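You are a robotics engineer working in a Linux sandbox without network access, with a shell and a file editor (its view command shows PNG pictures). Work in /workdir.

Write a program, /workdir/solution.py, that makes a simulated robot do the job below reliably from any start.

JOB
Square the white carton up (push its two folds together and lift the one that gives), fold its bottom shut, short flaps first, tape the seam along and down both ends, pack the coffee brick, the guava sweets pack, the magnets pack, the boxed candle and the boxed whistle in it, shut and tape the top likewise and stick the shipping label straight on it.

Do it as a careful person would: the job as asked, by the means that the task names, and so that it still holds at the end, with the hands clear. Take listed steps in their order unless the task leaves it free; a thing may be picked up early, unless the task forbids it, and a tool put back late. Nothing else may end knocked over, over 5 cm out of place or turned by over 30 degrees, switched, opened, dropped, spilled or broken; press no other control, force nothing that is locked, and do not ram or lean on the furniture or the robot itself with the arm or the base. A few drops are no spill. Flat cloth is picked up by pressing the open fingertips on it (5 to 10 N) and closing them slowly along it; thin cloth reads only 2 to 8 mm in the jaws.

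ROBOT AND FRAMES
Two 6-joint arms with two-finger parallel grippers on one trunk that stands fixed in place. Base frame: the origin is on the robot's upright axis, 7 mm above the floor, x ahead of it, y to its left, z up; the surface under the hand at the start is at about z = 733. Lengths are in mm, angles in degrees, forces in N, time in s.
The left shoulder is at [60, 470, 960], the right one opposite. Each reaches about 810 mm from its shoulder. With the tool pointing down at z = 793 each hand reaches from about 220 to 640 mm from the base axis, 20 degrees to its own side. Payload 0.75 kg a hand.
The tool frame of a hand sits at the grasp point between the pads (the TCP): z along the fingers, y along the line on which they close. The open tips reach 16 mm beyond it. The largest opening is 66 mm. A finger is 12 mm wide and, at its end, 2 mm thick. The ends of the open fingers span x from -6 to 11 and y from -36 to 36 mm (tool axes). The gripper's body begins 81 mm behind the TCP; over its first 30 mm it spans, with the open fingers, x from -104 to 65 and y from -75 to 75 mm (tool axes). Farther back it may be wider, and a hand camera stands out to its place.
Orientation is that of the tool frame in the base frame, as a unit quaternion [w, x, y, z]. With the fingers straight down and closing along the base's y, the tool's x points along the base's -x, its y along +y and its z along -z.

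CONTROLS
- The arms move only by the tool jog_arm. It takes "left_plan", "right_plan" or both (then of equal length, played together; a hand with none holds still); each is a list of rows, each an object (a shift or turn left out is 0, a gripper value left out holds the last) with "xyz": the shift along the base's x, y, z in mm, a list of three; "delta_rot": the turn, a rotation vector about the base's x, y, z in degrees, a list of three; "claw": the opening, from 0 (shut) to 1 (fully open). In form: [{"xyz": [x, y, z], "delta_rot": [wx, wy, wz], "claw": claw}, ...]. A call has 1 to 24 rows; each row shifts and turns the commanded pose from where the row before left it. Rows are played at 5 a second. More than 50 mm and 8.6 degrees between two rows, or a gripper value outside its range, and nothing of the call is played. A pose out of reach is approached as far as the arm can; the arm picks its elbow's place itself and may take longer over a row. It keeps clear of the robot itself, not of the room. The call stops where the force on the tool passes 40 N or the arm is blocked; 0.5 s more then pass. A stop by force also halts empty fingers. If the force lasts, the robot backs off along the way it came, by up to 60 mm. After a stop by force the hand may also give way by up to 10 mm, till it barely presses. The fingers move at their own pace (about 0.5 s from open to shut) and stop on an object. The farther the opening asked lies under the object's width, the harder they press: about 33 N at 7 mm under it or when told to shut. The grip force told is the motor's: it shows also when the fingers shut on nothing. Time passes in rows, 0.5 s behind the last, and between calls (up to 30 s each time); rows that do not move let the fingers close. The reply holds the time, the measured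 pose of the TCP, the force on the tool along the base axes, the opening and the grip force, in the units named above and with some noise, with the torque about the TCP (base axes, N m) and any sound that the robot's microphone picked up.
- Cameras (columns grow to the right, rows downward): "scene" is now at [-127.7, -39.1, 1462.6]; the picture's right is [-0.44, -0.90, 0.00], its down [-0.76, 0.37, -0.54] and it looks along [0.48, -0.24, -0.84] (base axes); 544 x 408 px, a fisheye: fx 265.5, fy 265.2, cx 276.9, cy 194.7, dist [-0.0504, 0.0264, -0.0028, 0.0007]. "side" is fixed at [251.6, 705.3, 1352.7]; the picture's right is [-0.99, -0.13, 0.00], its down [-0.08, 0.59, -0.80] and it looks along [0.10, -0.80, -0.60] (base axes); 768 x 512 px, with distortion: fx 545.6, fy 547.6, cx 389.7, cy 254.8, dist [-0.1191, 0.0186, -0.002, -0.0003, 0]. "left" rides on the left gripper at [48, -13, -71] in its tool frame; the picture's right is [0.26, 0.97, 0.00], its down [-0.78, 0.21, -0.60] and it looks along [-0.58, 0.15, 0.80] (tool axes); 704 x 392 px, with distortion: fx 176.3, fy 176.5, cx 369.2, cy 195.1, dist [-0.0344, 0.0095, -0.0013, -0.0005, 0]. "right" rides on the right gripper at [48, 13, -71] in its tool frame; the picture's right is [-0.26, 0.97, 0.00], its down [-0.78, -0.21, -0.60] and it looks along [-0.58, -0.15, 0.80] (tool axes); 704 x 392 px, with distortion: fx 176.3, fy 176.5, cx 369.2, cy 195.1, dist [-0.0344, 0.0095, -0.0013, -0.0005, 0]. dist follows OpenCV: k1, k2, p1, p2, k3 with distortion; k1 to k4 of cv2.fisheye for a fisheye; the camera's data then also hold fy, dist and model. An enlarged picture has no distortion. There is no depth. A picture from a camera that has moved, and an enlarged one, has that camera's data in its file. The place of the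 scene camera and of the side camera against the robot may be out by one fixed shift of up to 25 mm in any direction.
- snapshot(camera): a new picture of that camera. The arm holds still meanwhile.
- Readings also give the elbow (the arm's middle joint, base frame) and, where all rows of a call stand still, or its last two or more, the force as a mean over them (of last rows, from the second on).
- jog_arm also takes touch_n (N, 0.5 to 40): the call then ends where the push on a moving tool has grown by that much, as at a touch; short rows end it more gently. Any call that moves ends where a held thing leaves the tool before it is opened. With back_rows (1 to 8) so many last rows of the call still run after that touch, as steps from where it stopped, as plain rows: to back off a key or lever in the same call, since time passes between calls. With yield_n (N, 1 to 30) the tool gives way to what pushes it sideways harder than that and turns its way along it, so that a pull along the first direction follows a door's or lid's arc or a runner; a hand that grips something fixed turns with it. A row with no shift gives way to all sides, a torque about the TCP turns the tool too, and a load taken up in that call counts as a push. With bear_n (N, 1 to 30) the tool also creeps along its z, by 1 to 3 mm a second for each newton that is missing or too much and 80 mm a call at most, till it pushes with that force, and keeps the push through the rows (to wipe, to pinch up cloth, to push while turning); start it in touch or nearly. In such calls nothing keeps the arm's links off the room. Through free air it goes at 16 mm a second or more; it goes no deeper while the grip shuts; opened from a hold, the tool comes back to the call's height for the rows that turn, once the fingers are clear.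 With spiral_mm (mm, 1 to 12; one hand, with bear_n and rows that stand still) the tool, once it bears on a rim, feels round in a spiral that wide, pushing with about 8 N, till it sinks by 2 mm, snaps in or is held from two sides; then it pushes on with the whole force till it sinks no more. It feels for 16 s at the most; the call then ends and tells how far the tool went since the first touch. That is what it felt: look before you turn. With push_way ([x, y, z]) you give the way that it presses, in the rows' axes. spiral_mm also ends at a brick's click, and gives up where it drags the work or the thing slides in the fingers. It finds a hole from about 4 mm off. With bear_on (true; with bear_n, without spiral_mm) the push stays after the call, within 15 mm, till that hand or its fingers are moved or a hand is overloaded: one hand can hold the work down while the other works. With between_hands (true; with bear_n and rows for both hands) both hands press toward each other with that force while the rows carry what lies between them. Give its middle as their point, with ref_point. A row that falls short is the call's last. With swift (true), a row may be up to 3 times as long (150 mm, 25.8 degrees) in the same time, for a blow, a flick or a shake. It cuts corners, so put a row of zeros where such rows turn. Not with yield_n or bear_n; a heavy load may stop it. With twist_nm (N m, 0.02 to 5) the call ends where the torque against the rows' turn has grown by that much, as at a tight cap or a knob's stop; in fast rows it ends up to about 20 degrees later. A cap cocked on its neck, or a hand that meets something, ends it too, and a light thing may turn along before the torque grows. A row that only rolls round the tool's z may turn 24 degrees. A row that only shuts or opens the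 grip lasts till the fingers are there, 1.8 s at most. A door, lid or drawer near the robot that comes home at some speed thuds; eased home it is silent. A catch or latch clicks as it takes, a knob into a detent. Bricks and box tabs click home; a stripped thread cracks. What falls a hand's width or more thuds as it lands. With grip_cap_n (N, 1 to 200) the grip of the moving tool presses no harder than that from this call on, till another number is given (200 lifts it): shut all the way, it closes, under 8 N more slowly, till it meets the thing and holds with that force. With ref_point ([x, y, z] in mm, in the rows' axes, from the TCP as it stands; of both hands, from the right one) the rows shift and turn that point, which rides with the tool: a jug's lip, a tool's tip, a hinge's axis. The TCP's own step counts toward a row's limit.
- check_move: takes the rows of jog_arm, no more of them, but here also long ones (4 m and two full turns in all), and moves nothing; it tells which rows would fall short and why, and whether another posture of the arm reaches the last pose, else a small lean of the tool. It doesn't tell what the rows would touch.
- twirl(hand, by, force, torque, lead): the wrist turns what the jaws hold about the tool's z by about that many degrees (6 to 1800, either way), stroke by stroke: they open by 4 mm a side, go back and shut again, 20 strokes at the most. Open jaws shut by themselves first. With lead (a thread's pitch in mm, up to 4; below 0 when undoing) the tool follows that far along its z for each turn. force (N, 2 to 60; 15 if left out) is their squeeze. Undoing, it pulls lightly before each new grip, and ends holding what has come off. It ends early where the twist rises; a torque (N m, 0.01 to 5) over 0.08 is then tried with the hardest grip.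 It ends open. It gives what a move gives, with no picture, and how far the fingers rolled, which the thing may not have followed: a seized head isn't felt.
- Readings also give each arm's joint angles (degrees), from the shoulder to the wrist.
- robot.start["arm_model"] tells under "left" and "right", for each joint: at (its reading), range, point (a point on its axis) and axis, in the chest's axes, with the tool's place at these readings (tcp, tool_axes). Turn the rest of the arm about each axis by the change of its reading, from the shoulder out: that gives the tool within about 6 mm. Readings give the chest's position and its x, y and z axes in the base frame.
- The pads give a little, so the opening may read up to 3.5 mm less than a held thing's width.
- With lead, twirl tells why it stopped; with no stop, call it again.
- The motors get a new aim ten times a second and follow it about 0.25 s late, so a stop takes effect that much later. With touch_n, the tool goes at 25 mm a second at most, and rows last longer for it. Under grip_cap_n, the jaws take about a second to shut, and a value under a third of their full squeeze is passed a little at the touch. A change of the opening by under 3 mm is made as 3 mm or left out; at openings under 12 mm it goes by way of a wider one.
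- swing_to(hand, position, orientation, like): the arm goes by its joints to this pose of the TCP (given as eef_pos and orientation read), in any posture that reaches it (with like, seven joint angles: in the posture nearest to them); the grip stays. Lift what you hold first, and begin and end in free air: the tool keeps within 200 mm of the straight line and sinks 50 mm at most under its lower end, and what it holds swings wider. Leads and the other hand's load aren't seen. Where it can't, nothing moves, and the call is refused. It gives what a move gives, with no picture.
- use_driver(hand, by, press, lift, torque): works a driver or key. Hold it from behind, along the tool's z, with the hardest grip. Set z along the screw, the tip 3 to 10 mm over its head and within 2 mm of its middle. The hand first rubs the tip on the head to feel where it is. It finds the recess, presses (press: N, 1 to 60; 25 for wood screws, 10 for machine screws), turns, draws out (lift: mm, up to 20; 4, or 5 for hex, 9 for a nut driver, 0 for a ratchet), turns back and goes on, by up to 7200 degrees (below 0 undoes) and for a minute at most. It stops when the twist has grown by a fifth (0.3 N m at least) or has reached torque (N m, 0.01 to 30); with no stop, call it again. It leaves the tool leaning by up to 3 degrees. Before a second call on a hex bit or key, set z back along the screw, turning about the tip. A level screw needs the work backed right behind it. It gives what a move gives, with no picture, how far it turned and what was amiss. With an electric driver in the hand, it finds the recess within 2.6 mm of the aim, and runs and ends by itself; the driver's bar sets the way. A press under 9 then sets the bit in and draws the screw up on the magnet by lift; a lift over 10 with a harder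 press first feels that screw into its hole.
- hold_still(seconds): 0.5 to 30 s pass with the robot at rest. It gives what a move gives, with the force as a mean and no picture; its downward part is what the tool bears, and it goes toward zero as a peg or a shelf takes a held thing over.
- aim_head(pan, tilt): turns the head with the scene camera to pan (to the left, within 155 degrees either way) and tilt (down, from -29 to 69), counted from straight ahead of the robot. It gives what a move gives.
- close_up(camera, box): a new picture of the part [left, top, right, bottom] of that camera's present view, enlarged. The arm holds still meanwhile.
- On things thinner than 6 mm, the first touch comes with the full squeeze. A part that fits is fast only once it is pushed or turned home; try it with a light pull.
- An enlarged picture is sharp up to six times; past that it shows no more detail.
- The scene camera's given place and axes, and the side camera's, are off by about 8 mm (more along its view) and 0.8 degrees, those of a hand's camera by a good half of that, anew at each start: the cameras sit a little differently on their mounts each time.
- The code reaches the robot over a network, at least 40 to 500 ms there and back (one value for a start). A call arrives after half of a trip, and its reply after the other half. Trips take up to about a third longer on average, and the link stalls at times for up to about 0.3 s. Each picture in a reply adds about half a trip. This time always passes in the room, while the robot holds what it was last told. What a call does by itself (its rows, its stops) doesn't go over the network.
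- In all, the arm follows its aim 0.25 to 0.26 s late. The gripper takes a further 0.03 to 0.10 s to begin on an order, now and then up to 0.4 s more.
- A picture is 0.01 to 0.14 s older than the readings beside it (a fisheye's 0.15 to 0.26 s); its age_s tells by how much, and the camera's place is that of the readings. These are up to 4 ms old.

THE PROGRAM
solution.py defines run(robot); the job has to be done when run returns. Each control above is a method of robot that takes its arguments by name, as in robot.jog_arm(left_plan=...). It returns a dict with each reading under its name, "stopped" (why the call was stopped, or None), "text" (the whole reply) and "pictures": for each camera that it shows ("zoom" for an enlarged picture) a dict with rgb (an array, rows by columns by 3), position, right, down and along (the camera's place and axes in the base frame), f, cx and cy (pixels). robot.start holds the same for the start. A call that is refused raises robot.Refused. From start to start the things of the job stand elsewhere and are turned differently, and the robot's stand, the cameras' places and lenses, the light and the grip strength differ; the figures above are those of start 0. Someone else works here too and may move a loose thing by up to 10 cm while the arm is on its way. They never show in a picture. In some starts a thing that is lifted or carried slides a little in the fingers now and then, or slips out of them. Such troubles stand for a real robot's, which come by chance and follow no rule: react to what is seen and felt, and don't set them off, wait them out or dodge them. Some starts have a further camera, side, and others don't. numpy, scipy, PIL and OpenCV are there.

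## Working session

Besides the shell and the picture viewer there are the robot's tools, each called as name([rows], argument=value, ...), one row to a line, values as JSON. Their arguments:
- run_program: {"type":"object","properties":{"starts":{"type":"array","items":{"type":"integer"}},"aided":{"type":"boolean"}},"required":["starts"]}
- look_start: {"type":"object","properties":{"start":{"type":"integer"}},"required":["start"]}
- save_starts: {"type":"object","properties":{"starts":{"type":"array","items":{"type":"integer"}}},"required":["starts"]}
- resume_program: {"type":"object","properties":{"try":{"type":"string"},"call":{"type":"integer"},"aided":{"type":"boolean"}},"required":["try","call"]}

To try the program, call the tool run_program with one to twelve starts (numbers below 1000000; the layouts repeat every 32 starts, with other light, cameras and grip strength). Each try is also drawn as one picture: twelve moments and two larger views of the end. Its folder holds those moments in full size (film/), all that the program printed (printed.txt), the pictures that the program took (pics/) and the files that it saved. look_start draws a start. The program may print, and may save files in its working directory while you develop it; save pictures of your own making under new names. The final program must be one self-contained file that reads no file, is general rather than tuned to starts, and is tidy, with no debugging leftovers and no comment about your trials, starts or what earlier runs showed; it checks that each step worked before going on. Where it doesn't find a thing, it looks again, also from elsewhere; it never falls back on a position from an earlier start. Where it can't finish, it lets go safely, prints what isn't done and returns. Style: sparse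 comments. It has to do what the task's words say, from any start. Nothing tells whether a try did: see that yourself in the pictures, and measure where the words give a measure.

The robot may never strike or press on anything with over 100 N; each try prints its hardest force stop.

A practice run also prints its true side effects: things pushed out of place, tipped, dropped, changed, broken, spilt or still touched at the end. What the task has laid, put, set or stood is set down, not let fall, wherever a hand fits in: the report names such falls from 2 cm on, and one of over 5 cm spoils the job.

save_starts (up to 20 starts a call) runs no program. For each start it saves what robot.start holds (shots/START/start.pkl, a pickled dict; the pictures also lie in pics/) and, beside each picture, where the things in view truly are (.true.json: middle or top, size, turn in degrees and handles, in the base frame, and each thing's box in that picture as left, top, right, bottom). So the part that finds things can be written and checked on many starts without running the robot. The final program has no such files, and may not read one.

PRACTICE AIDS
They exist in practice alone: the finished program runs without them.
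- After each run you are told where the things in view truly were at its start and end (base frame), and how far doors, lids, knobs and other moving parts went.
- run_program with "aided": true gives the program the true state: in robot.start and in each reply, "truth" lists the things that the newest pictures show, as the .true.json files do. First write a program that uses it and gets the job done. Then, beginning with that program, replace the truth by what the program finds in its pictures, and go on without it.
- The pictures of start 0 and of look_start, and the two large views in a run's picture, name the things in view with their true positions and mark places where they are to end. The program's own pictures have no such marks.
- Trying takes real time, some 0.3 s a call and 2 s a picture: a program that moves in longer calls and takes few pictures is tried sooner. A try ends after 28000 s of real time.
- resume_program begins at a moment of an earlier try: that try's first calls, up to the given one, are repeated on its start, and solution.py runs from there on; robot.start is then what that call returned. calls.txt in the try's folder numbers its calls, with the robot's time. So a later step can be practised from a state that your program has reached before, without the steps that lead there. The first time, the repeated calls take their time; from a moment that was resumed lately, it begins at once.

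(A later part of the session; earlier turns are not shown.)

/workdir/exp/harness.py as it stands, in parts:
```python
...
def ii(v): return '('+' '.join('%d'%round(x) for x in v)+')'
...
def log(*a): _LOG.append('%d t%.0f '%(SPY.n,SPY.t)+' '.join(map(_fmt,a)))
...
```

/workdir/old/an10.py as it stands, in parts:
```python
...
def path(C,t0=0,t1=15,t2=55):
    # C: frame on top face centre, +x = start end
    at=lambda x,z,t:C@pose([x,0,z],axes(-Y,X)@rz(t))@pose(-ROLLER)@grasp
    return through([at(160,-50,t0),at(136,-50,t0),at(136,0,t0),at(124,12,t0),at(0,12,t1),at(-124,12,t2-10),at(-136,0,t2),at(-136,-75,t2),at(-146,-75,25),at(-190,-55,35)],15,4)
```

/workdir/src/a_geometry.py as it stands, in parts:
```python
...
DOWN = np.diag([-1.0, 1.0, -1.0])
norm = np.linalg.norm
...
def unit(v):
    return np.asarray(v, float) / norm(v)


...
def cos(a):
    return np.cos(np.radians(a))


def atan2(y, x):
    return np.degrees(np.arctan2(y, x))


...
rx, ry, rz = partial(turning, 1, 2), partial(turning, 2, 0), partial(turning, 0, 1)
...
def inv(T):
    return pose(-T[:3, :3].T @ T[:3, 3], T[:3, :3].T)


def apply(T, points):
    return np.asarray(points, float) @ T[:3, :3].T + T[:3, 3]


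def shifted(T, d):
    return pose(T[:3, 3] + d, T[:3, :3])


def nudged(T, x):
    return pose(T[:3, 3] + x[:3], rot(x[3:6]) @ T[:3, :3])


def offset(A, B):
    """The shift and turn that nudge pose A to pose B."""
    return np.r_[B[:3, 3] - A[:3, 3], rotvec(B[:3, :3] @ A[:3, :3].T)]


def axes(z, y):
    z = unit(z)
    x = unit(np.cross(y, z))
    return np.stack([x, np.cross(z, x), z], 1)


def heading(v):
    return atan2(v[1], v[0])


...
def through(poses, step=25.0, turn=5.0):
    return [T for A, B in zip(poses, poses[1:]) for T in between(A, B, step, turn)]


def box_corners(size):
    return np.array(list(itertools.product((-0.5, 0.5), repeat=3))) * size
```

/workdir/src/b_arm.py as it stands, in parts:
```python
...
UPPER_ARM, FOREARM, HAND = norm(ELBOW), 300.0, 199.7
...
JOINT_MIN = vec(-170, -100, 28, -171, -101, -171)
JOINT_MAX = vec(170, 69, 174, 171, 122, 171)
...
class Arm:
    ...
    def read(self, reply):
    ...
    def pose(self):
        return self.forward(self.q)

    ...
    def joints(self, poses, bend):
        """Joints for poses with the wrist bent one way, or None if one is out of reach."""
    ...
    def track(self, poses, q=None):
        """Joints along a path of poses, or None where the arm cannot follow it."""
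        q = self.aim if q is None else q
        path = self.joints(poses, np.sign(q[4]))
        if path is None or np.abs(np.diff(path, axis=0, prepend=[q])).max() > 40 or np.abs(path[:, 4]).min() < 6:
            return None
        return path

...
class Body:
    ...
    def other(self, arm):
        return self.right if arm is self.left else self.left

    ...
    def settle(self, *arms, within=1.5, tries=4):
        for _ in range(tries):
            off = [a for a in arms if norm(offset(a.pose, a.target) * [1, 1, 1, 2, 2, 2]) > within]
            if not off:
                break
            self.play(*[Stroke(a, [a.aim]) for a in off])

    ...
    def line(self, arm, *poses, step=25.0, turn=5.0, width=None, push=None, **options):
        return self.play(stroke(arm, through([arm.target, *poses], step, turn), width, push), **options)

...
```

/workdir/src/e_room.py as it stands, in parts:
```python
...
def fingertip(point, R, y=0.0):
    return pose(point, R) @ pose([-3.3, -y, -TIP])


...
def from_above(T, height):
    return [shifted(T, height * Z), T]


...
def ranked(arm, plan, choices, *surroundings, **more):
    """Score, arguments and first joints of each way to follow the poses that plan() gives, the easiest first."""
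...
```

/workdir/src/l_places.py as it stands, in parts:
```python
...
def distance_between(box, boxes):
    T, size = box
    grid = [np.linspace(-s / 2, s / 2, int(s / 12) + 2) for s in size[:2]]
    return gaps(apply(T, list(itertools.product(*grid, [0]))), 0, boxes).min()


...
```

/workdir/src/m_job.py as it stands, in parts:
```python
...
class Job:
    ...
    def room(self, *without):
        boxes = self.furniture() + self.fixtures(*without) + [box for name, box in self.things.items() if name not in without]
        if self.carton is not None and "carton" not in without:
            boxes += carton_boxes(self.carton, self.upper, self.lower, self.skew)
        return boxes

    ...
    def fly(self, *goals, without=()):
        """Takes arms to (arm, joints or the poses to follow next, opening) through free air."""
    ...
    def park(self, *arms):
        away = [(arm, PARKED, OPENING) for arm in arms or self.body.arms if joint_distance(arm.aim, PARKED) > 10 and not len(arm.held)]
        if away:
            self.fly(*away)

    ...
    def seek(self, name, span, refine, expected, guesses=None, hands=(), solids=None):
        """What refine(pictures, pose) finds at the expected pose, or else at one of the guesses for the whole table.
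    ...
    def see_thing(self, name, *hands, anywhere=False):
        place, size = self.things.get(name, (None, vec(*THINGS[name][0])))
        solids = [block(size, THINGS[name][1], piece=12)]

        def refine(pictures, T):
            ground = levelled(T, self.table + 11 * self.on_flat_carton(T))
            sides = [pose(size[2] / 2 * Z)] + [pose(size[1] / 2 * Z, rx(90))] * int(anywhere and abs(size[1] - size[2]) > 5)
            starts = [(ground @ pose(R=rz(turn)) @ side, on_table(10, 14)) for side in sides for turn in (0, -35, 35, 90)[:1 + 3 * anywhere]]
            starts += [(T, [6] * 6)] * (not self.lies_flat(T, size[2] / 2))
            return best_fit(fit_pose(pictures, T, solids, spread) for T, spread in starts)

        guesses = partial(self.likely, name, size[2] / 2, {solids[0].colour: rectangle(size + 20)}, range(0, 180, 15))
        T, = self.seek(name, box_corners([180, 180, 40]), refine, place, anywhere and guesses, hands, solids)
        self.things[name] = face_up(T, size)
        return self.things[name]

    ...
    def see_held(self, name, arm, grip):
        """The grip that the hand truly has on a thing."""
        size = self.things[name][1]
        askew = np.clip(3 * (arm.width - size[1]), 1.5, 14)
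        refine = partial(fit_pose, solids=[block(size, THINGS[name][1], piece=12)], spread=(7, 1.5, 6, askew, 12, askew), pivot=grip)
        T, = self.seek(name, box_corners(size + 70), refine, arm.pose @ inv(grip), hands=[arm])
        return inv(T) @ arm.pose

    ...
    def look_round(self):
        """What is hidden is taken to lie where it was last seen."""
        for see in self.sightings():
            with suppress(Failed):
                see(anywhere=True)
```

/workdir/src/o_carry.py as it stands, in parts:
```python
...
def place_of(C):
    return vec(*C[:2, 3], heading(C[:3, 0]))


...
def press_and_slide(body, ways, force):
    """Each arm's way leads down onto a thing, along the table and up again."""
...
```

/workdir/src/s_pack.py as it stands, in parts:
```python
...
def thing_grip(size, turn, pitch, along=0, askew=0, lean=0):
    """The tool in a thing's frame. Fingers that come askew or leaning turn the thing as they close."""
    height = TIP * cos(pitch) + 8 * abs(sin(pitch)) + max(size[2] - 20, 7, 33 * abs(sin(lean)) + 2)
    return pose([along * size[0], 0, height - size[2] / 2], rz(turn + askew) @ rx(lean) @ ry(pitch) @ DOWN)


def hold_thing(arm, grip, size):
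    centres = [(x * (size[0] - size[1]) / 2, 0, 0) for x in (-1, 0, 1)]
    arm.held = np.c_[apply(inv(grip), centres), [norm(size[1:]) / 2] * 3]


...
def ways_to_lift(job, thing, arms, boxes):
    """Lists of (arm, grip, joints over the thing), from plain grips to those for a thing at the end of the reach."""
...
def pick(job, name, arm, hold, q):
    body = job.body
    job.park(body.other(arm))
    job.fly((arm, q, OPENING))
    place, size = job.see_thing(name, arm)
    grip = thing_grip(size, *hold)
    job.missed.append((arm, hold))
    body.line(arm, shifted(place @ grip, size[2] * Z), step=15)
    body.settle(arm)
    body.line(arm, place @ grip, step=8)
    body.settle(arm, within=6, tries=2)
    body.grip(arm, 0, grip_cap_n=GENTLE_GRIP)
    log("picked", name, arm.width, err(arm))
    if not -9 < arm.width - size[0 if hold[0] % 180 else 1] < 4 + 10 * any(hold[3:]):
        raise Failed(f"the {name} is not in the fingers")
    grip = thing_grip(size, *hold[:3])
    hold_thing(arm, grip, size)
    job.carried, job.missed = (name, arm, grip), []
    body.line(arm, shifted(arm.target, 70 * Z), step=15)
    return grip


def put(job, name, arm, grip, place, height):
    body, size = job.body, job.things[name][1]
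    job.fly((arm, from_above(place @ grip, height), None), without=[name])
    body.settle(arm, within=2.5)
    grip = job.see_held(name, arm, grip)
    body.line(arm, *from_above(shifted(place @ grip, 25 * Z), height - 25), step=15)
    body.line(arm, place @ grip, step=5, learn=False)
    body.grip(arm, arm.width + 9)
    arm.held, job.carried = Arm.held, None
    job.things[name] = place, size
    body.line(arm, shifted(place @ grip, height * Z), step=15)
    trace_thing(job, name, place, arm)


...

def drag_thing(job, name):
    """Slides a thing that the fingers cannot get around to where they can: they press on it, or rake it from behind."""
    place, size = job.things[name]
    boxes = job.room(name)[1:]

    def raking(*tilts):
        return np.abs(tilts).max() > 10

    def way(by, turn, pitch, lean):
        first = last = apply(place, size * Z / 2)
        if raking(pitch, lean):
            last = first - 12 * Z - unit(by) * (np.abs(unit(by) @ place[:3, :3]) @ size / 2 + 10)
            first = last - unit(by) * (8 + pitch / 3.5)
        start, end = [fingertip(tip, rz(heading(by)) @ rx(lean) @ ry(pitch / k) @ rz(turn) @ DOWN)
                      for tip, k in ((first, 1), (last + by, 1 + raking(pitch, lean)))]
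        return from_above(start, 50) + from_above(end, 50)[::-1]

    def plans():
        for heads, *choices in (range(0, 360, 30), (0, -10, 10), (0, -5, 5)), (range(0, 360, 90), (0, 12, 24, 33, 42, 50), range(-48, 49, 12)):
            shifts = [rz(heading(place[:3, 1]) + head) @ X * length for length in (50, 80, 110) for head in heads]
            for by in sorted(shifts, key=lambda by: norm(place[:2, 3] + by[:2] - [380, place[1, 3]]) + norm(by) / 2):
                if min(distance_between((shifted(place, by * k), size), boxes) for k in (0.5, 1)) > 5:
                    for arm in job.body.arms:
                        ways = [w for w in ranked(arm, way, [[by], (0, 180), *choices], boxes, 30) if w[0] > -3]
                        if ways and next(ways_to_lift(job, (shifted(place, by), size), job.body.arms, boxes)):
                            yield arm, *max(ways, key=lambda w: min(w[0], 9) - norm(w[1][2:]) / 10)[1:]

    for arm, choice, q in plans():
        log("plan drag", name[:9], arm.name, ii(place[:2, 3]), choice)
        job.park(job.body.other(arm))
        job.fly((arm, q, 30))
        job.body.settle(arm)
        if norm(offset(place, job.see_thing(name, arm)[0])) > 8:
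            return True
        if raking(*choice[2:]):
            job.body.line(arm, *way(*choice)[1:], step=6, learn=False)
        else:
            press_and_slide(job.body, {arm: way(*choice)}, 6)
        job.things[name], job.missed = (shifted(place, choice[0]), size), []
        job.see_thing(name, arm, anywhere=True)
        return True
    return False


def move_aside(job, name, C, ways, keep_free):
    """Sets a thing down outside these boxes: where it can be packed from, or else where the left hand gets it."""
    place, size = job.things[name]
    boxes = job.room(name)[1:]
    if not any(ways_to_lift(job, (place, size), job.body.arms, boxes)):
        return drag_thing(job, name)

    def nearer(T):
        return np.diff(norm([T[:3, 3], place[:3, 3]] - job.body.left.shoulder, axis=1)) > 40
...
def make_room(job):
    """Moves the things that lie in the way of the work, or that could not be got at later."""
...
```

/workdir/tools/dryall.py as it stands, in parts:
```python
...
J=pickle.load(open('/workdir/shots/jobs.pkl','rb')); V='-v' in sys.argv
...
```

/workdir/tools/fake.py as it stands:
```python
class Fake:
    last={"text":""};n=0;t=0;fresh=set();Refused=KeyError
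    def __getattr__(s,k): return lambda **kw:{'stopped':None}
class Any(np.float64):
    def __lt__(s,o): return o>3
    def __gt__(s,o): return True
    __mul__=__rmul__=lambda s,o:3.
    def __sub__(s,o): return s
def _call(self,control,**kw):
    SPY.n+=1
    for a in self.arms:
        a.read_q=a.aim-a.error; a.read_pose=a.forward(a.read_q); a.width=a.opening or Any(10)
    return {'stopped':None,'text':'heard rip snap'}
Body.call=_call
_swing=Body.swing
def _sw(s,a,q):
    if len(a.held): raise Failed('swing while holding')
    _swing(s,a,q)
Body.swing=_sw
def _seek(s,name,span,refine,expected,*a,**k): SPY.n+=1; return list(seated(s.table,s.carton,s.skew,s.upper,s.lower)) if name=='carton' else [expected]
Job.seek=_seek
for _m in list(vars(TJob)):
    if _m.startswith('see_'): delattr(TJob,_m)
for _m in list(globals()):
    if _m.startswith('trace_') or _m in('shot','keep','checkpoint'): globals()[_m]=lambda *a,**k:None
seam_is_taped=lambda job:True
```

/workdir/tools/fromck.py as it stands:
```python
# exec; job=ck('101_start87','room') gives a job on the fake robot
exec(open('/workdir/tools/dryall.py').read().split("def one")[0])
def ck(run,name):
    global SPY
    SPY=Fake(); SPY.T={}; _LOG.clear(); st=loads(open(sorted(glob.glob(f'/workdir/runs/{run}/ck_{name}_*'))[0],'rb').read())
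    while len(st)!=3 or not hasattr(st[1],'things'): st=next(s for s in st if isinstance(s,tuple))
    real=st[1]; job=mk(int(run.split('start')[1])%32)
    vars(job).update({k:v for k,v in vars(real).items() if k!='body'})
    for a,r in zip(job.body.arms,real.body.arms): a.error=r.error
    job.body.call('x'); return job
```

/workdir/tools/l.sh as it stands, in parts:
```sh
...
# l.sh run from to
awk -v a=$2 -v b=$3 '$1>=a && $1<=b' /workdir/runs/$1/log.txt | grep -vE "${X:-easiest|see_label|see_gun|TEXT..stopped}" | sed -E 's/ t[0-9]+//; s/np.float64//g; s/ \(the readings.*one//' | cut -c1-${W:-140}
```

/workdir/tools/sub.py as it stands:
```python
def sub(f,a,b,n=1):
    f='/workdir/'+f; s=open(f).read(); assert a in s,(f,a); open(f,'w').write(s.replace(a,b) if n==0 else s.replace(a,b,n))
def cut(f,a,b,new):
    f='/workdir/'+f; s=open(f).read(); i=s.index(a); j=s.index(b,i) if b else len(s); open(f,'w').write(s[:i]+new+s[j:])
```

```bash
cd /workdir && ls runs/110_start98 | grep -E "^o_4[4-8]" | tr '\n' ' '; cat src/f_fit.py; sed -n 1,95p src/g_sight.py
```

```text
# ---------------------------------------------------------------- fitting shapes to pictures

WOOD = vec(1.32, 1, 0.73)
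HUES = {"red": (3.5, 8, 0.4), "pink": (335, 19, 0.28), "blue": (212, 25, 0.3), "green": (135, 40, 0.3), "yellow": (52, 14, 0.42),
        "wood": (28, 9, 0.28), "tape": (25, 9, 0.68), "brown": (26, 16, 0.4)}


def ramp(value, width):
    return np.clip(0.5 + value / width, 0, 1)


def likeness(rgb, colour):
    """From 0 to 1, for colours balanced so that the table's wood is WOOD."""
    h, s, v = np.moveaxis(cv2.cvtColor(np.float32(rgb), cv2.COLOR_RGB2HSV), -1, 0)
    if colour in HUES:
        hue, within, least = HUES[colour]
        h = h + 30 * (s - 0.55) * (colour == "yellow")  # in shade only its saturation tells yellow from wood
        return ramp(within - np.abs(wrap(h - hue)), 5) * ramp(s - least, 0.12) * ramp(v - 0.14, 0.08)
    if colour == "table":
        return np.maximum(likeness(rgb, "wood"), likeness(rgb, "grey") / 2)
    if colour == "not wood":
        return 1 - likeness(rgb, "wood") * (1 - likeness(rgb, "tape"))
    return {"grey": ramp(0.3 - s, 0.2) * ramp(v - 0.4, 0.3), "white": ramp(0.2 - s, 0.15) * ramp(v - 1, 0.4),
            "black": ramp(0.75 - v - 0.7 * s, 0.25)}[colour]


class Solid:
    """A prism over a convex outline, with its edges cut into short pieces."""

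    def __init__(self, outline, low, high, colour, piece=16.0):
        outline = np.float32(outline)
        outline = np.c_[cv2.convexHull(outline)[:, 0], np.zeros(len(cv2.convexHull(outline)))]
        following = np.roll(outline, -1, 0)
        outward = np.cross(following - outline, Z)
        outward /= norm(outward, axis=1)[:, None]
        self.colour = colour
        self.normals, self.levels = np.r_[outward, [Z, -Z]], np.r_[(outward * outline).sum(1), high, -low]
        edges = [(a + z * Z, b + z * Z) for z in (low, high) for a, b in zip(outline, following)]
        edges += [(a + low * Z, a + high * Z) for a in outline]
        cuts = [np.linspace(a, b, int(np.ceil(norm(b - a) / piece)) + 1) for a, b in edges if norm(b - a) > 5]
        self.pieces = np.concatenate([np.stack([c[:-1], c[1:]], 1) for c in cuts])

    def hit(self, T, eye, rays):
        """How far along each ray it is met, and on which face."""
        slopes = rays @ (T[:3, :3] @ self.normals.T) + 1e-9
        t = (self.levels - self.normals @ apply(inv(T), eye)) / slopes
        entering = np.where(slopes < 0, t, -np.inf)
        first = entering.max(-1)
        return np.where((first > 0) & (first <= np.where(slopes > 0, t, np.inf).min(-1)), first, 9.0), entering.argmax(-1)


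def block(size, colour, middle=(0, 0, 0), piece=16.0):
    corners = box_corners(size) + middle
    return Solid(corners[::2, :2], corners[0, 2], corners[1, 2], colour, piece)


def circle(x, y, radius, corners=24):
    return np.array([(x + radius * cos(a), y + radius * sin(a)) for a in np.arange(corners) * 360 / corners])


def edge_evidence(picture, solids, poses, reach):
    """The pieces of edge in view (solid, place on it, normal in the picture), how well each shows at each offset, and its weight.

    Pieces that fall together in the picture share their weight."""
    owner = np.concatenate([[k] * len(s.pieces) for k, s in enumerate(solids)])
    local = np.concatenate([s.pieces for s in solids])
    ends = np.concatenate([apply(T, s.pieces) for s, T in zip(solids, poses)])
    rays = ends.mean(1) - picture.eye
    uv = picture.project(ends)
    keep = (norm(uv[:, 1] - uv[:, 0], axis=1) > 3) & np.all((uv > 4) & (uv < vec(*picture.rgb.shape[1::-1]) - 5), (1, 2))
    keep &= ~picture.hidden(ends.mean(1))
    for s, T in zip(solids, poses):
        keep[keep] = s.hit(T, picture.eye, rays[keep])[0] > 1 - 1.5 / norm(rays[keep], axis=1)
    owner, local, ends, rays, uv = [a[keep] for a in (owner, local, ends, rays, uv)]
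    across = np.cross(ends[:, 1] - ends[:, 0], rays)
    across *= 0.8 / norm(across, axis=1)[:, None]
    depth, face = np.swapaxes([s.hit(T, picture.eye, np.stack([rays - across, rays + across])) for s, T in zip(solids, poses)], 0, 1)
    front = depth.argmin(0)
    faces = np.concatenate([s.normals @ T[:3, :3].T for s, T in zip(solids, poses)])
    facing = faces[np.cumsum([0] + [len(s.normals) for s in solids])[front] + np.take_along_axis(face, front[None], 0)[0].astype(int)]
    depth = depth.min(0)
    colours = np.where(depth < 9, np.array([s.colour for s in solids])[front], "")
    step = ((depth[0, :, None] * (rays - across) - depth[1, :, None] * (rays + across)) * facing[0]).sum(1)
    keep = (colours[0] != colours[1]) | ((facing[0] * facing[1]).sum(1) < 0.85) | (np.abs(step) > 2.5)
    if not keep.any():
        return None
    normal = (uv[:, 1] - uv[:, 0])[:, ::-1] * [1, -1]
    normal *= (np.sign((normal * (picture.project(ends[:, 0] + across) - uv[:, 0])).sum(1)) / norm(normal, axis=1))[:, None]
    along = np.linspace(uv[keep, 0], uv[keep, 1], 7)[1:-1, :, None] + normal[keep, None] * np.arange(-reach - 5, reach + 6)[:, None]
    strips = np.mean([cv2.remap(picture.balanced, np.float32(a), None, cv2.INTER_LINEAR, borderMode=cv2.BORDER_REPLICATE) for a in along], 0)
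    light = np.log(strips + 0.15)
    contrast = norm(light[:, 6:-4] - light[:, 4:-6], axis=2)
    evidence = contrast / (contrast + 0.25)
    for colour in set(colours.ravel()) - {""}:
        sums = np.cumsum(likeness(strips, colour), 1)
        rise = (sums[:, 9:-1] - sums[:, 5:-5] - sums[:, 4:-6] + sums[:, :-10]) / 4
        evidence += 0.7 * np.maximum(rise * (1.0 * (colours[1, keep] == colour) - (colours[0, keep] == colour))[:, None], -0.2)
    normal, middle, length = normal[keep], uv[keep].mean(1), norm(uv[keep, 1] - uv[keep, 0], axis=1)
    apart = middle[:, None] - middle
    together = (np.abs((apart * normal).sum(2)) < 5) & (norm(apart, axis=2) < length / 2 + 1) & (np.abs(normal @ normal.T) > 0.95)
    return owner[keep], local[keep].mean(1), normal, np.float32(evidence), 1 / together.sum(0)


def fit(pictures, solids, model, spread):
    """The values, near 0 by their spread, for which model() poses the solids as the pictures show them.

    Returns them with the number of pieces of edge that bear them out, and the number in view."""
    random = np.random.default_rng(0)
    spread = vec(*spread)
    x = np.zeros(len(spread))
    for width, reach, smooth in ((1, 60, 2.5), (0.4, 24, 1.5), (0.12, 8, 0.7)):
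        poses = np.array([model(spread * (x + d)) for d in np.r_[[0 * x], 0.01 * np.eye(len(x))]])
        slopes, rows, weights = [], [], []
        for picture in pictures:
            seen = edge_evidence(picture, solids, poses[0], reach)
            if seen:
                owner, local, normal, evidence, weight = seen
                uv = picture.project(np.einsum("knij,nj->kni", poses[:, owner, :3], np.c_[local, np.ones(len(local))]))
                slopes.append(((uv[1:] - uv[0]) * normal).sum(2) / 0.01)
                rows.append(evidence)
                weights += list(weight)
        if not rows:
            return spread * x, 0, 0
        slopes, rows = np.hstack(slopes), np.vstack(rows)

        def read(rows, steps):
            columns = np.float32(steps @ slopes + reach)
            return cv2.remap(rows, columns, 0 * columns + np.arange(len(rows), dtype=np.float32), cv2.INTER_LINEAR)

        best, steps = 0 * x, width * random.normal(size=(1500, len(x)))
        for k in range(9):
            scores = read(cv2.GaussianBlur(rows, (31, 1), smooth * max(2 - k / 3, 1)), steps).sum(1) - 0.5 * ((x + steps) ** 2).sum(1)
            elite = steps[np.argsort(-scores)[:40]]
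            best, (a, b, c) = elite[0], elite[random.integers(40, size=(3, 400))]
            steps = np.r_[elite, [0 * x], a + (0.6 * (b - c) + 0.03 * width * random.normal(size=a.shape)) * (random.random(a.shape) < 0.8)]
        x, found = x + best, read(cv2.dilate(rows, np.ones((1, 3))), best[None])[0]
    inner = [(0.8 * s.pieces + 0.2 * s.pieces.mean((0, 1)), T) for s, T in zip(solids, model(spread * x)) if s.colour == solids[0].colour]
    shown, seen = colour_at(pictures, np.concatenate([apply(T, points) for points, T in inner]), solids[0].colour)
    return spread * x, (found > 0.55) @ weights * (shown.sum() >= 0.2 * seen.sum()), sum(weights)


def colour_at(pictures, points, colour):
    """For a grid of points, in how many pictures each has this colour, and in how many it is in view."""
    sights = [p.sample(points, np.dstack([likeness(p.balanced, colour), np.ones(p.rgb.shape[:2], np.float32)]))
              * ~p.hidden(points)[..., None] for p in pictures]
    return np.moveaxis(np.sum(sights, 0), 2, 0)


def candidates(pictures, plan, outlines, turns, count=1, allowed=True, share=0.08):
    """The poses on a plan at which the outlines best cover their colours, and little around them does."""
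    half = int(max(norm(outline, axis=1).max() for outline in outlines.values()) / plan.cell) + 6
    scores = np.zeros((len(turns), *plan.points.shape[:2]), np.float32)
    for colour, outline in outlines.items():
        shown, seen = colour_at(pictures, plan.points, colour)
        signs = np.float32((shown * allowed - share * seen) / np.maximum(seen, 1))
        for score, turn in zip(scores, turns):
            corners = np.int32(np.round(outline @ rz(turn)[:2, :2].T / plan.cell + half))
            pattern = cv2.fillConvexPoly(np.zeros((2 * half + 1,) * 2, np.float32), cv2.convexHull(corners[:, ::-1].copy()), 1)
            kernel = (1.7 * pattern - 0.7 * cv2.dilate(pattern, np.ones((9, 9)))) / pattern.sum()
            score += cv2.filter2D(signs, -1, kernel, borderType=cv2.BORDER_CONSTANT)
    score, found = np.where(allowed, scores.max(0), -1), []
    for _ in range(count):
        cell = np.unravel_index(score.argmax(), score.shape)
        found.append(pose(plan.points[cell], rz(turns[scores.argmax(0)[cell]])))
        cv2.circle(score, cell[::-1], half // 2 + 4, -1, -1)
    return found
# ---------------------------------------------------------------- finding the things

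TABLE = vec(750, 1210)
THINGS = {"coffee brick": ((100, 55, 36), "red"), "guava sweets pack": ((100, 50, 30), "pink"), "boxed candle": ((85, 40, 38), "yellow"),
          "boxed whistle": ((60, 45, 34), "green"), "magnets pack": ((70, 50, 24), "blue")}
GUN_SOLIDS = [block((127, 20.5, 31), "red", (-88, -17, 29), 11), Solid(circle(36, 8, 54.5), 5, 54, "tape"),
              Solid([*circle(141, -52, 12.5, 10), (75, -25), (80, 0)], 5, 53, "tape"),
              Solid(circle(36, 8, 37.5), 53, 54.3, "red"), Solid(circle(141, -52, 12, 10), 54, 58, "black")]
GUN_SPAN = box_corners([370, 170, 90]) + 29 * Z
LABEL_SOLIDS = [block((114, 76, 0.4), "white", piece=12)]
CARTON_SOLIDS = [block(size, "grey", piece=28) for _, size in carton_boxes(np.eye(4))]
SEAM_TAPE = block((250, 48, 41), "brown", (0, 0, HALF_HEIGHT - 18), 28)


def rectangle(size, middle=(0, 0)):
    return box_corners([*size[:2], 0])[::2, :2] + middle


def fit_pose(pictures, T, solids, spread, pivot=np.eye(4)):
    """The pose near T of a rigid thing; the spread is that of shifts and turns along the axes of its pivot."""
    def model(x):
        return [T @ pivot @ nudged(np.eye(4), x) @ inv(pivot)] * len(solids)
    x, found, seen = fit(pictures, solids, model, spread)
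    return model(x)[0], found, seen


def on_table(shift, turn):
    return shift, shift, 0.7, 0.2, 0.2, turn


def merit(fit):
    *_, found, seen = fit
    return found - 0.45 * seen


best_fit = partial(max, key=merit)


def sure(found, seen, least):
    return found >= max(least, 0.52 * seen)


def fit_fallen(pictures, T, solids, table, count=10000):
    """The pose of a thing that may rest any way up, if the first picture shows its main colour at T.

    The first of several solids may hang over the table's edge."""
    random, ray = np.random.default_rng(0), T[:3, 3] - pictures[0].eye
    feet = np.vstack([solid.pieces[:, 0] for solid in solids[1:] or solids])
    turns = Rotation.from_quat(random.normal(size=(count, 4))).as_matrix()
    spots = random.choice(np.vstack([random.choice(s.pieces[:, 0], (500, 4)).mean(1) for s in solids if s.colour == solids[0].colour]), count)
    places = T[:3, 3] - np.einsum("nij,nj->ni", turns, spots)
    places += np.outer(table + random.exponential(9, count) - places[:, 2] - (turns[:, 2] @ feet.T).min(1), ray / ray[2])
    cover = 0
    for solid, colour in zip(solids, (solids[0].colour, "not wood", "tape")):
        inner = 0.8 * random.choice(solid.pieces[:, 0], 40) + 0.2 * solid.pieces.mean((0, 1))
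        shown, seen = colour_at(pictures, inner @ turns.swapaxes(1, 2) + places[:, None], colour)
        cover += (shown - 0.3 * seen).mean(1)
    fits = [(pose(places[k], turns[k]), 0, 0) for k in np.argsort(cover)[-70:]]
    for number, spread in ((70, 14), (12, 12), (4, 5)) if cover.max() > 0 else ():
        fits = [fit_pose(pictures, T, solids, [spread] * 6) for T, _, _ in fits[-number:]]
        fits = sorted(((T, found * (apply(T, feet)[:, 2].min() > table - 12), seen) for T, found, seen in fits), key=merit)
    return fits[-1]


def levelled(T, height):
    return pose([*T[:2, 3], height], rz(heading(T[:3, 0])))


def face_up(T, size):
    """The same box with its z axis up, or toward the robot if it stands on end."""
    roll = max(range(0, 360, 90), key=lambda a: T[:3, :3] @ rx(a) @ Z @ [-0.2, 0, 1])
    return T @ pose(R=rx(roll)), size[[0, 2, 1]] if roll % 180 else size


def find_platform(pictures):
    """The arms' platform ends where its even grey gives way to the table."""
    T, size = PLATFORM
    across = np.arange(-20, 21)
    points = apply(T, size / 2 * [1, 0, 1]) + across[:, None, None] * X + np.arange(-300, 301, 4)[:, None] * Y
    changes = sum(np.abs(np.diff(np.float32(p.sample(points)), axis=0)).sum((1, 2)) for p in pictures)
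    return shifted(T, across[changes.argmax()] * X), size


def find_table(picture, height):
    """Pose and size of the table's top."""
    plan = Plan(height, (0, -1000), (1100, 800), 8.0)
    T, = candidates([picture], plan, {"table": rectangle(TABLE)}, range(-30, 31), share=0.5)
    shown, seen = colour_at([picture], plan.points, "table")
    local, limits = apply(inv(T), plan.points)[..., :2], np.array([-TABLE / 2, TABLE / 2])

    def score(limits):
        return ((shown - seen / 2) * ramp(np.minimum(local - limits[0], limits[1] - local).min(2), plan.cell)).sum()

    for edge in np.eye(4).reshape(4, 2, 2):
        limits = max((limits + edge * d for d in sorted(range(-96, 97, 4), key=abs)), key=score)
```

```bash
cd /workdir && cat > /tmp/ed.py <<'EOF'
exec(open('tools/sub.py').read())
sub('src/g_sight.py',"    return found >= max(least, 0.52 * seen)","    return found >= max(np.clip(0.45 * seen + 7, 14, least), 0.52 * seen)")
sub('src/m_job.py','''        T, = self.seek(name, box_corners([180, 180, 40]), refine, place, anywhere and guesses, hands, solids)
''','''        if anywhere and place is not None and place[2, 2] < cos(12):  # one picture does not tell how a thing leans
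            place = None
        T, = self.seek(name, box_corners([180, 180, 40]), refine, place, anywhere and guesses, hands, solids)
''')
f='src/s_pack.py'
sub(f,'''    grip = thing_grip(size, *hold[:3])
    hold_thing(arm, grip, size)
    job.carried, job.missed = (name, arm, grip), []
''','''    job.carried, job.missed = (name, arm, grip), []
    grip = thing_grip(size, *hold[:3])
    hold_thing(arm, grip, size)
''')
sub(f,'''    grip = job.see_held(name, arm, grip)
    body.line''','''    with suppress(Failed):
        seen = job.see_held(name, arm, grip)
        unturned = pose(R=grip[:3, :3] @ seen[:3, :3].T) @ seen
        grip = next((T for T in (seen, unturned) if arm.track(through([arm.target, *from_above(place @ T, height)])) is not None), grip)
    body.line''')
EOF
python3 /tmp/ed.py; cat > /tmp/r.py <<'EOF'
exec(open('/workdir/tools/fromck.py').read())
job=ck('110_start91','room'); name='magnets pack'; place,size=job.things[name]; print(place[:3,3].round(),heading(place[:3,0]),job.table,[a.error.round(1) for a in job.body.arms])
print({n:t[0][:2,3].round() for n,t in job.things.items()},job.label[:3,3].round(), place_of(job.carton).round())
boxes=job.room(name)[1:]
def raking(*tilts): return np.abs(tilts).max() > 10
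def way(by, turn, pitch, lean):
    first = last = apply(place, size * Z / 2)
    if raking(pitch, lean):
        last = first - 12 * Z - unit(by) * (np.abs(unit(by) @ place[:3, :3]) @ size / 2 + 10)
        first = last - unit(by) * (8 + pitch / 3.5)
    start, end = [fingertip(tip, rz(heading(by)) @ rx(lean) @ ry(pitch / k) @ rz(turn) @ DOWN) for tip, k in ((first, 1), (last + by, 1 + raking(pitch, lean)))]
    return from_above(start, 50) + from_above(end, 50)[::-1]
for length in (50,80,110):
  for head in range(0,360,90):
    by=rz(heading(place[:3,1])+head)@X*length
    d=min(distance_between((shifted(place, by * k), size), boxes) for k in (0.5, 1))
    out=[]
    for arm in job.body.arms:
        w=ranked(arm,way,[[by],(0,180),(0, 12, 24, 33, 42, 50), range(-48, 49, 12)],boxes,30)
        out.append((len(w),round(w[0][0]),w[0][1][1:]) if w else None)
    print(by.round(),round(d),out,[len(l) for l in ways_to_lift(job,(shifted(place,by),size),job.body.arms,boxes)])
EOF
python3 /tmp/r.py
```

```text
[642. -86. 749.] 105.18291530564366 737.2870382147257 [array([ 0.5,  0.2,  0. , -1.3, -0.9, -0.3]), array([ 0.5,  0.2,  0. , -1.6, -1. , -4.4])]
{'coffee brick': array([504., 265.]), 'guava sweets pack': array([657., 136.]), 'boxed candle': array([384., 355.]), 'boxed whistle': array([353., 265.]), 'magnets pack': array([642., -86.])} [ 599. -442.  812.] [ 369. -252.   94.]
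[-48. -13.   0.] 64 [None, None] [0, 4]
[ 13. -48.   0.] 22 [None, (12, 7, (180, 24, 36))] [0, 0]
[48. 13.  0.] 3 [None, None] [0, 0]
[-13.  48.   0.] 54 [None, (14, 9, (0, 12, -48))] [0, 0]
[-77. -21.   0.] 38 [None, None] [0, 4]
[ 21. -77.   0.] 9 [None, (16, 7, (180, 24, 36))] [0, 0]
[77. 21.  0.] -8 [None, None] [0, 0]
[-21.  77.   0.] 61 [None, (8, 7, (0, 12, -48))] [0, 0]
[-106.  -29.    0.] 11 [None, None] [4, 4]
[  29. -106.    0.] -3 [None, (18, 7, (180, 24, 36))] [0, 0]
[106.  29.   0.] -8 [None, None] [0, 0]
[-29. 106.   0.] 50 [None, (2, 2, (180, 0, -48))] [0, 4]
```

```bash
cd /workdir && sed -i '/^for length/,$d' /tmp/r.py && cat >> /tmp/r.py <<'EOF'
arm=job.body.right
for L in (50,110):
  by=rz(heading(place[:3,1]))@X*L
  for pitch in (50,58):
    for lean in (0,12,24,36,-12,-24):
      P=way(by,0,pitch,lean); d=[round(norm(apply(T,-HAND*Z)-arm.shoulder)) for T in P]
      Q=arm.joints([P[0]]+through(P,50,12),1)
      print(L,pitch,lean,d,None if Q is None else (Q.min(0).round(),Q.max(0).round()))
EOF
python3 /tmp/r.py | tail -24; grep -h "plan drag" runs/*/log.txt | sed 's/np.float64//g' | cut -c1-150
```

```text
50 50 0 [595, 599, 595, 596] None
50 50 12 [606, 610, 611, 612] None
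50 50 24 [618, 623, 629, 629] None
50 50 36 [630, 636, 648, 646] None
50 50 -12 [585, 590, 582, 582] None
50 50 -24 [577, 583, 572, 571] None
50 58 0 [582, 589, 583, 583] None
50 58 12 [592, 598, 599, 599] None
50 58 24 [602, 609, 617, 615] None
50 58 36 [612, 620, 635, 632] None
50 58 -12 [574, 581, 570, 570] None
50 58 -24 [568, 575, 560, 559] None
110 50 0 [595, 599, 540, 541] None
110 50 12 [606, 610, 558, 558] None
110 50 24 [618, 623, 577, 576] None
110 50 36 [630, 636, 597, 595] None
110 50 -12 [585, 590, 525, 525] None
110 50 -24 [577, 583, 514, 513] None
110 58 0 [582, 589, 528, 528] None
110 58 12 [592, 598, 546, 545] None
110 58 24 [602, 609, 565, 563] None
110 58 36 [612, 620, 585, 582] None
110 58 -12 [574, 581, 513, 513] None
110 58 -24 [568, 575, 502, 501] None
69 t135 plan drag guava swe left (668 188) (array([-97.9,  50.2,   0. ]), 180, 42, 0)
69 t135 plan drag guava swe left (668 188) (array([-97.9,  50.2,   0. ]), 180, 42, 0)
104 t182 plan drag boxed can left (657 111) (array([-87.6, -66.5,   0. ]), 180, 24, 36)
```

```bash
cd /workdir && sed -i '/^arm=job.body.right/,$d' /tmp/r.py && cat >> /tmp/r.py <<'EOF'
arm=job.body.right
JOINT_MIN[:]=-999; JOINT_MAX[:]=999
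for L in (50,110):
  by=rz(heading(place[:3,1]))@X*L
  for pitch,lean in ((50,-12),(50,-24),(42,-36)):
    for turn in (0,180):
      P=way(by,turn,pitch,lean)
      for b in (1,-1):
        Q=arm.joints(P,b)
        print(L,pitch,lean,turn,b,None if Q is None else Q[:,1:].round().astype(int).tolist())
EOF
python3 /tmp/r.py | tail -24
```

```text
50 50 -12 0 1 [[67, 41, -19, 22, -141], [73, 38, -22, 20, -138], [65, 44, 4, 44, -162], [60, 43, 4, 49, -161]]
50 50 -12 0 -1 [[67, 41, 161, -22, 39], [73, 38, 158, -20, 42], [65, 44, -176, -44, 18], [60, 43, -176, -49, 19]]
50 50 -12 180 1 [[67, 39, -17, 24, 37], [74, 35, -19, 21, 39], [66, 40, 4, 47, 18], [62, 39, 4, 52, 19]]
50 50 -12 180 -1 [[67, 39, 163, -24, -143], [74, 35, 161, -21, -141], [66, 40, -176, -47, -162], [62, 39, -176, -52, -161]]
50 50 -24 0 1 [[65, 47, 8, 15, -159], [72, 43, 10, 12, -161], [63, 50, 24, 39, -176], [58, 50, 22, 43, -173]]
50 50 -24 0 -1 [[65, 47, -172, -15, 21], [72, 43, -170, -12, 19], [63, 50, -156, -39, 4], [58, 50, -158, -43, 7]]
50 50 -24 180 1 [[65, 44, 8, 16, 21], [72, 41, 10, 13, 19], [64, 47, 23, 40, 5], [59, 47, 21, 45, 8]]
50 50 -24 180 -1 [[65, 44, -172, -16, -159], [72, 41, -170, -13, -161], [64, 47, -157, -40, -175], [59, 47, -159, -45, -172]]
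50 42 -36 0 1 [[67, 41, 40, 26, 177], [74, 37, 44, 24, 173], [66, 46, 42, 45, 172], [61, 47, 40, 49, 176]]
50 42 -36 0 -1 [[67, 41, -140, -26, -3], [74, 37, -136, -24, -7], [66, 46, -138, -45, -8], [61, 47, -140, -49, -4]]
50 42 -36 180 1 None
50 42 -36 180 -1 None
110 50 -12 0 1 [[67, 41, -19, 22, -141], [73, 38, -22, 20, -138], [51, 71, 4, 30, -160], [46, 71, 3, 36, -160]]
110 50 -12 0 -1 [[67, 41, 161, -22, 39], [73, 38, 158, -20, 42], [51, 71, -176, -30, 20], [46, 71, -177, -36, 20]]
110 50 -12 180 1 [[67, 39, -17, 24, 37], [74, 35, -19, 21, 39], [52, 69, 4, 31, 19], [47, 69, 3, 37, 20]]
110 50 -12 180 -1 [[67, 39, 163, -24, -143], [74, 35, 161, -21, -141], [52, 69, -176, -31, -161], [47, 69, -177, -37, -160]]
110 50 -24 0 1 [[65, 47, 8, 15, -159], [72, 43, 10, 12, -161], [51, 75, 33, 26, 175], [45, 75, 28, 31, -179]]
110 50 -24 0 -1 [[65, 47, -172, -15, 21], [72, 43, -170, -12, 19], [51, 75, -147, -26, -5], [45, 75, -152, -31, 1]]
110 50 -24 180 1 [[65, 44, 8, 16, 21], [72, 41, 10, 13, 19], [52, 73, 32, 27, -4], [46, 73, 27, 32, 1]]
110 50 -24 180 -1 [[65, 44, -172, -16, -159], [72, 41, -170, -13, -161], [52, 73, -148, -27, 176], [46, 73, -153, -32, -179]]
110 42 -36 0 1 [[67, 41, 40, 26, 177], [74, 37, 44, 24, 173], [54, 73, 55, 35, 157], [48, 74, 49, 38, 164]]
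110 42 -36 0 -1 [[67, 41, -140, -26, -3], [74, 37, -136, -24, -7], [54, 73, -125, -35, -23], [48, 74, -131, -38, -16]]
110 42 -36 180 1 None
110 42 -36 180 -1 None
```

```bash
cd /workdir && cat > /tmp/ed.py <<'EOF'
exec(open('tools/sub.py').read())
cut('src/s_pack.py','def drag_thing','def move_aside','''def drag_thing(job, name):
    """Slides a thing that the fingers cannot get around to where they can: they press on it, or push it, also round a bend."""
    place, size = job.things[name]
    boxes = job.room(name)[1:]

    def moved(by, bend, part=1):
        return nudged(place, np.r_[rz(bend * part / 2) @ by, 0, 0, bend] * part)

    def pressing(by, _, turn, pitch, lean):
        start = fingertip(apply(place, size * Z / 2), rz(heading(by)) @ rx(lean) @ ry(pitch) @ rz(turn) @ DOWN)
        return from_above(start, 50) + from_above(shifted(start, by), 50)[::-1]

    def raking(by, bend, turn, pitch, lean):
        behind = apply(place, (size / 2 - 12) * Z) - unit(by) * (np.abs(unit(by) @ place[:3, :3]) @ size / 2 + 10)
        poses = []
        for part in np.linspace(0, 1, 4):
            z = rz(heading(by)) @ rx(lean) @ ry(pitch * (1 - part / 2)) @ -Z
            tips = apply(moved(by, bend, part) @ inv(place), behind) - (part == 0) * unit(by) * (8 + pitch / 3.5)
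            poses.append(fingertip(tips, axes(z, np.cross(rz(bend * part) @ by, z)) @ rz(turn)))
        return [shifted(poses[0], 50 * Z), *poses, shifted(poses[-1], 50 * Z)]

    def plans():
        slants = (0, 12, 24, 33, 42, 50), range(-48, 49, 12)
        for way, apart, bends, tilts in (pressing, 30, [0], ((0, -10, 10), (0, -5, 5))), (raking, 90, [0], slants), (raking, 90, (-35, 35, -70, 70), slants):
            shifts = [rz(heading(place[:3, 1]) + head) @ X * length for length in (50, 80, 110) for head in range(0, 360, apart)]
            shifts.sort(key=lambda by: norm(place[:2, 3] + by[:2] - [380, place[1, 3]]) + norm(by) / 2)
            for by, bend, arm in itertools.product(shifts, bends, job.body.arms):
                if abs(bend) < norm(by) and min(distance_between((moved(by, bend, part), size), boxes) for part in (0.5, 1)) > 5:
                    ways = [w for w in ranked(arm, partial(way, by, bend), [(0, 180), *tilts], boxes, 30) if w[0] > -3]
                    if ways and next(ways_to_lift(job, (moved(by, bend), size), job.body.arms, boxes)):
                        _, choice, q = max(ways, key=lambda w: min(w[0], 9) - norm(w[1][1:]) / 10)
                        log("plan drag", name[:9], arm.name, ii(place[:2, 3]), way.__name__, ii(by), bend, choice)
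                        yield arm, q, way(by, bend, *choice), way is pressing, moved(by, bend)

    for arm, q, poses, presses, goal in plans():
        job.park(job.body.other(arm))
        job.fly((arm, q, 30))
        job.body.settle(arm)
        if norm(offset(place, job.see_thing(name, arm)[0])) > 8:
            return True
        if presses:
            press_and_slide(job.body, {arm: poses}, 6)
        else:
            job.body.line(arm, *poses[1:], step=6, learn=False)
        job.things[name], job.missed = (goal, size), []
        job.see_thing(name, arm, anywhere=True)
        return True
    return False


''')
EOF
python3 /tmp/ed.py; cat > /tmp/r.py <<'EOF'
exec(open('/workdir/tools/fromck.py').read())
import time
job=ck('110_start91','room'); t=time.time(); make_room(job); print([l for l in _LOG if 'plan' in str(l)],time.time()-t)
EOF
python3 /tmp/r.py; cat tools/dryall.py; ls shots | tr '\n' ' '
```

```text
['2 t0 plan drag magnets p right (642 -86) raking (-21 77 0) 35 (180, 12, -48)', '8 t0 plan aside magnets p left (180, -45, 0.2, 0, 0) (599 -18) (610 265)', '24 t0 plan left []'] 6.644075632095337
import os; os.environ['OMP_NUM_THREADS']=os.environ['OPENBLAS_NUM_THREADS']='1'
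exec(open('/workdir/tools/load.py').read()); exec(open('/workdir/tools/fake.py').read())
J=pickle.load(open('/workdir/shots/jobs.pkl','rb')); V='-v' in sys.argv
def mk(s):
    global SPY
    SPY=Fake(); SPY.T={}; _LOG.clear(); b=Body(type('R',(),{'start':start(s)}))
    for a in b.arms: a.aim=PARKED
    b.call('x'); job=Job(b,0); vars(job).update(pickle.loads(pickle.dumps(J[s]))); choose_places(job); return job
def one(s):
    job=mk(s); t0=time.time(); out=''
    for name,f in list(zip('survey room square stand fold1 tape1 flip pack fold2 tape2 label tidy'.split(),STEPS.values()))[1:int(os.environ.get('STOP',99))]:
        n=len(_LOG); t1=time.time()
        try: f(job)
        except Exception as e:
            fr=[x for x in traceback.extract_tb(e.__traceback__)[1:] if not isinstance(e,Failed) or x.filename[13:14]>'m']; out+=f' FAIL {name}: {e!r} '+'>'.join(f'{x.name}:{x.lineno}' for x in fr[-3:]); break
        finally:
            low=[float(re.search(r'\) (-?[\d.]+) \(',l)[1]) for l in _LOG[n:] if 'easiest' in l]; k=sum('aside' in l for l in _LOG[n:])
            if low and min(low)<-2: out+=' %s%.0f'%(name,min(low))
            if k: out+=f' {name}+{k}'
            if time.time()-t1>15: out+=' %s %.0fs'%(name,time.time()-t1)
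    return f'{s}: {SPY.n}c'+out+''.join(l[l.index(' ['):] for l in _LOG if 'plan left' in l and '[]' not in l)+V*('\n'+str(job.places)+'\n'+'\n'.join(l for l in _LOG if 'easiest' in l or 'plan' in l))
import re,multiprocessing
if __name__=='__main__':
    with multiprocessing.Pool(2) as P:
        for r in P.imap(one,[int(a) for a in sys.argv[1:] if a!='-v'] or range(32)): print(r,flush=True)
0 1 10 11 12 13 14 15 16 17 18 19 2 20 21 22 23 24 25 26 27 28 29 3 30 31 4 5 6 7 8 9 jobs.pkl 
```

```bash
cd /workdir && cat tools/fake.py; cat > /tmp/r.py <<'EOF'
exec(open('/workdir/tools/fromck.py').read())
import os
E=[];D=[]
for d in sorted(glob.glob('/workdir/runs/09[34]*')+glob.glob('/workdir/runs/110*')):
    try: job=ck(os.path.basename(d),'survey')
    except Exception as e: print(d,e); continue
    s=int(d.split('start')[1]); j=J[s%32]
    A=np.array([t[0][:2,3] for t in j['things'].values()]+[j['label'][:2,3],j['gun'][:2,3]]); B=np.array([job.things[n][0][:2,3] for n in j['things']]+[job.label[:2,3],job.gun[:2,3]])
    a,b=A-A.mean(0),B-B.mean(0); th=atan2((a[:,0]*b[:,1]-a[:,1]*b[:,0]).sum(),(a*b).sum()); t=B.mean(0)-rz(th)[:2,:2]@A.mean(0)
    D.append([*t,th,job.table-j['table']]); E+=[a.error for a in job.body.arms]
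print(np.min(D,0).round(),np.max(D,0).round(),np.std(D,0).round(1),np.std(E,0).round(1))
EOF
python3 /tmp/r.py
```

```text
class Fake:
    last={"text":""};n=0;t=0;fresh=set();Refused=KeyError
    def __getattr__(s,k): return lambda **kw:{'stopped':None}
class Any(np.float64):
    def __lt__(s,o): return o>3
    def __gt__(s,o): return True
    __mul__=__rmul__=lambda s,o:3.
    def __sub__(s,o): return s
def _call(self,control,**kw):
    SPY.n+=1
    for a in self.arms:
        a.read_q=a.aim-a.error; a.read_pose=a.forward(a.read_q); a.width=a.opening or Any(10)
    return {'stopped':None,'text':'heard rip snap'}
Body.call=_call
_swing=Body.swing
def _sw(s,a,q):
    if len(a.held): raise Failed('swing while holding')
    _swing(s,a,q)
Body.swing=_sw
def _seek(s,name,span,refine,expected,*a,**k): SPY.n+=1; return list(seated(s.table,s.carton,s.skew,s.upper,s.lower)) if name=='carton' else [expected]
Job.seek=_seek
for _m in list(vars(TJob)):
    if _m.startswith('see_'): delattr(TJob,_m)
for _m in list(globals()):
    if _m.startswith('trace_') or _m in('shot','keep','checkpoint'): globals()[_m]=lambda *a,**k:None
seam_is_taped=lambda job:True
[ -57. -163.   -2.  -16.] [178. 118.   1.  13.] [39.2 42.2  0.5  9. ] [0.9 0.3 0.5 2.5 1.4 2.3]
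```

```bash
cd /workdir && sed -i 's/^print(np.min.*//' /tmp/r.py && echo "    print(s,(B-A).round().astype(int)[[0,2,4,5,6]].tolist(),round(th),end='; ')" >> /tmp/r.py && python3 /tmp/r.py | tr -d ' ' | cut -c1-1900
```

```text
76[[-2,-5],[-3,-4],[-4,-4],[-3,-3],[1,-5]]0;77[[-3,-3],[-3,-4],[-3,-3],[-3,-4],[19,-1]]1;78[[-41,-58],[-41,-61],[-40,-58],[-41,-61],[-45,-63]]0;79[[2,0],[1,1],[1,1],[1,1],[3,3]]0;80[[4,-2],[4,-1],[4,-1],[5,-1],[7,9]]0;81[[4,0],[3,-1],[2,0],[2,-1],[-3,-7]]0;82[[-45,0],[-46,0],[-47,-1],[-46,0],[-46,27]]0;83[[0,1],[-2,1],[-1,2],[1,1],[7,-2]]0;84[[3,0],[3,-3],[3,-1],[1,-3],[5,-4]]0;85[[4,5],[4,6],[2,5],[9,7],[9,11]]0;86[[-4,2],[-6,6],[-5,4],[1,12],[3,11]]1;88[[56,43],[56,43],[54,43],[52,43],[50,53]]0;76[[-3,-5],[-4,-5],[-4,-4],[-3,-4],[-1,-5]]0;78[[-41,-57],[-42,-60],[-41,-58],[-42,-61],[-45,-63]]0;79[[1,1],[1,1],[1,1],[1,1],[4,3]]0;84[[2,1],[3,-3],[3,0],[1,-3],[5,-4]]0;85[[4,5],[3,6],[2,5],[8,8],[9,12]]1;87[[7,-3],[5,-4],[6,-4],[2,-4],[-7,3]]-1;88[[56,44],[56,44],[55,44],[53,43],[50,53]]0;89[[9,-2],[9,-4],[8,-3],[5,-3],[9,-2]]0;90[[1,-1],[-1,-2],[0,-3],[0,1],[8,2]]0;91[[17,-158],[17,-159],[17,-158],[18,-158],[27,-157]]1;92[[4,-4],[4,-8],[3,-6],[-2,-7],[-16,17]]-2;93[[0,0],[1,0],[1,0],[-1,-1],[-2,1]]0;94[[2,0],[0,-2],[1,-1],[-1,-2],[3,-4]]0;95[[-6,7],[-8,9],[-7,9],[1,10],[4,4]]1;96[[6,1],[4,2],[5,3],[7,5],[5,19]]0;97[[-2,0],[-2,0],[-2,-1],[-2,-1],[-7,-3]]0;98[[176,121],[180,123],[175,122],[181,123],[184,121]]1;99[[-56,-48],[-55,-50],[-58,-49],[-58,-51],[-59,-49]]0;
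```

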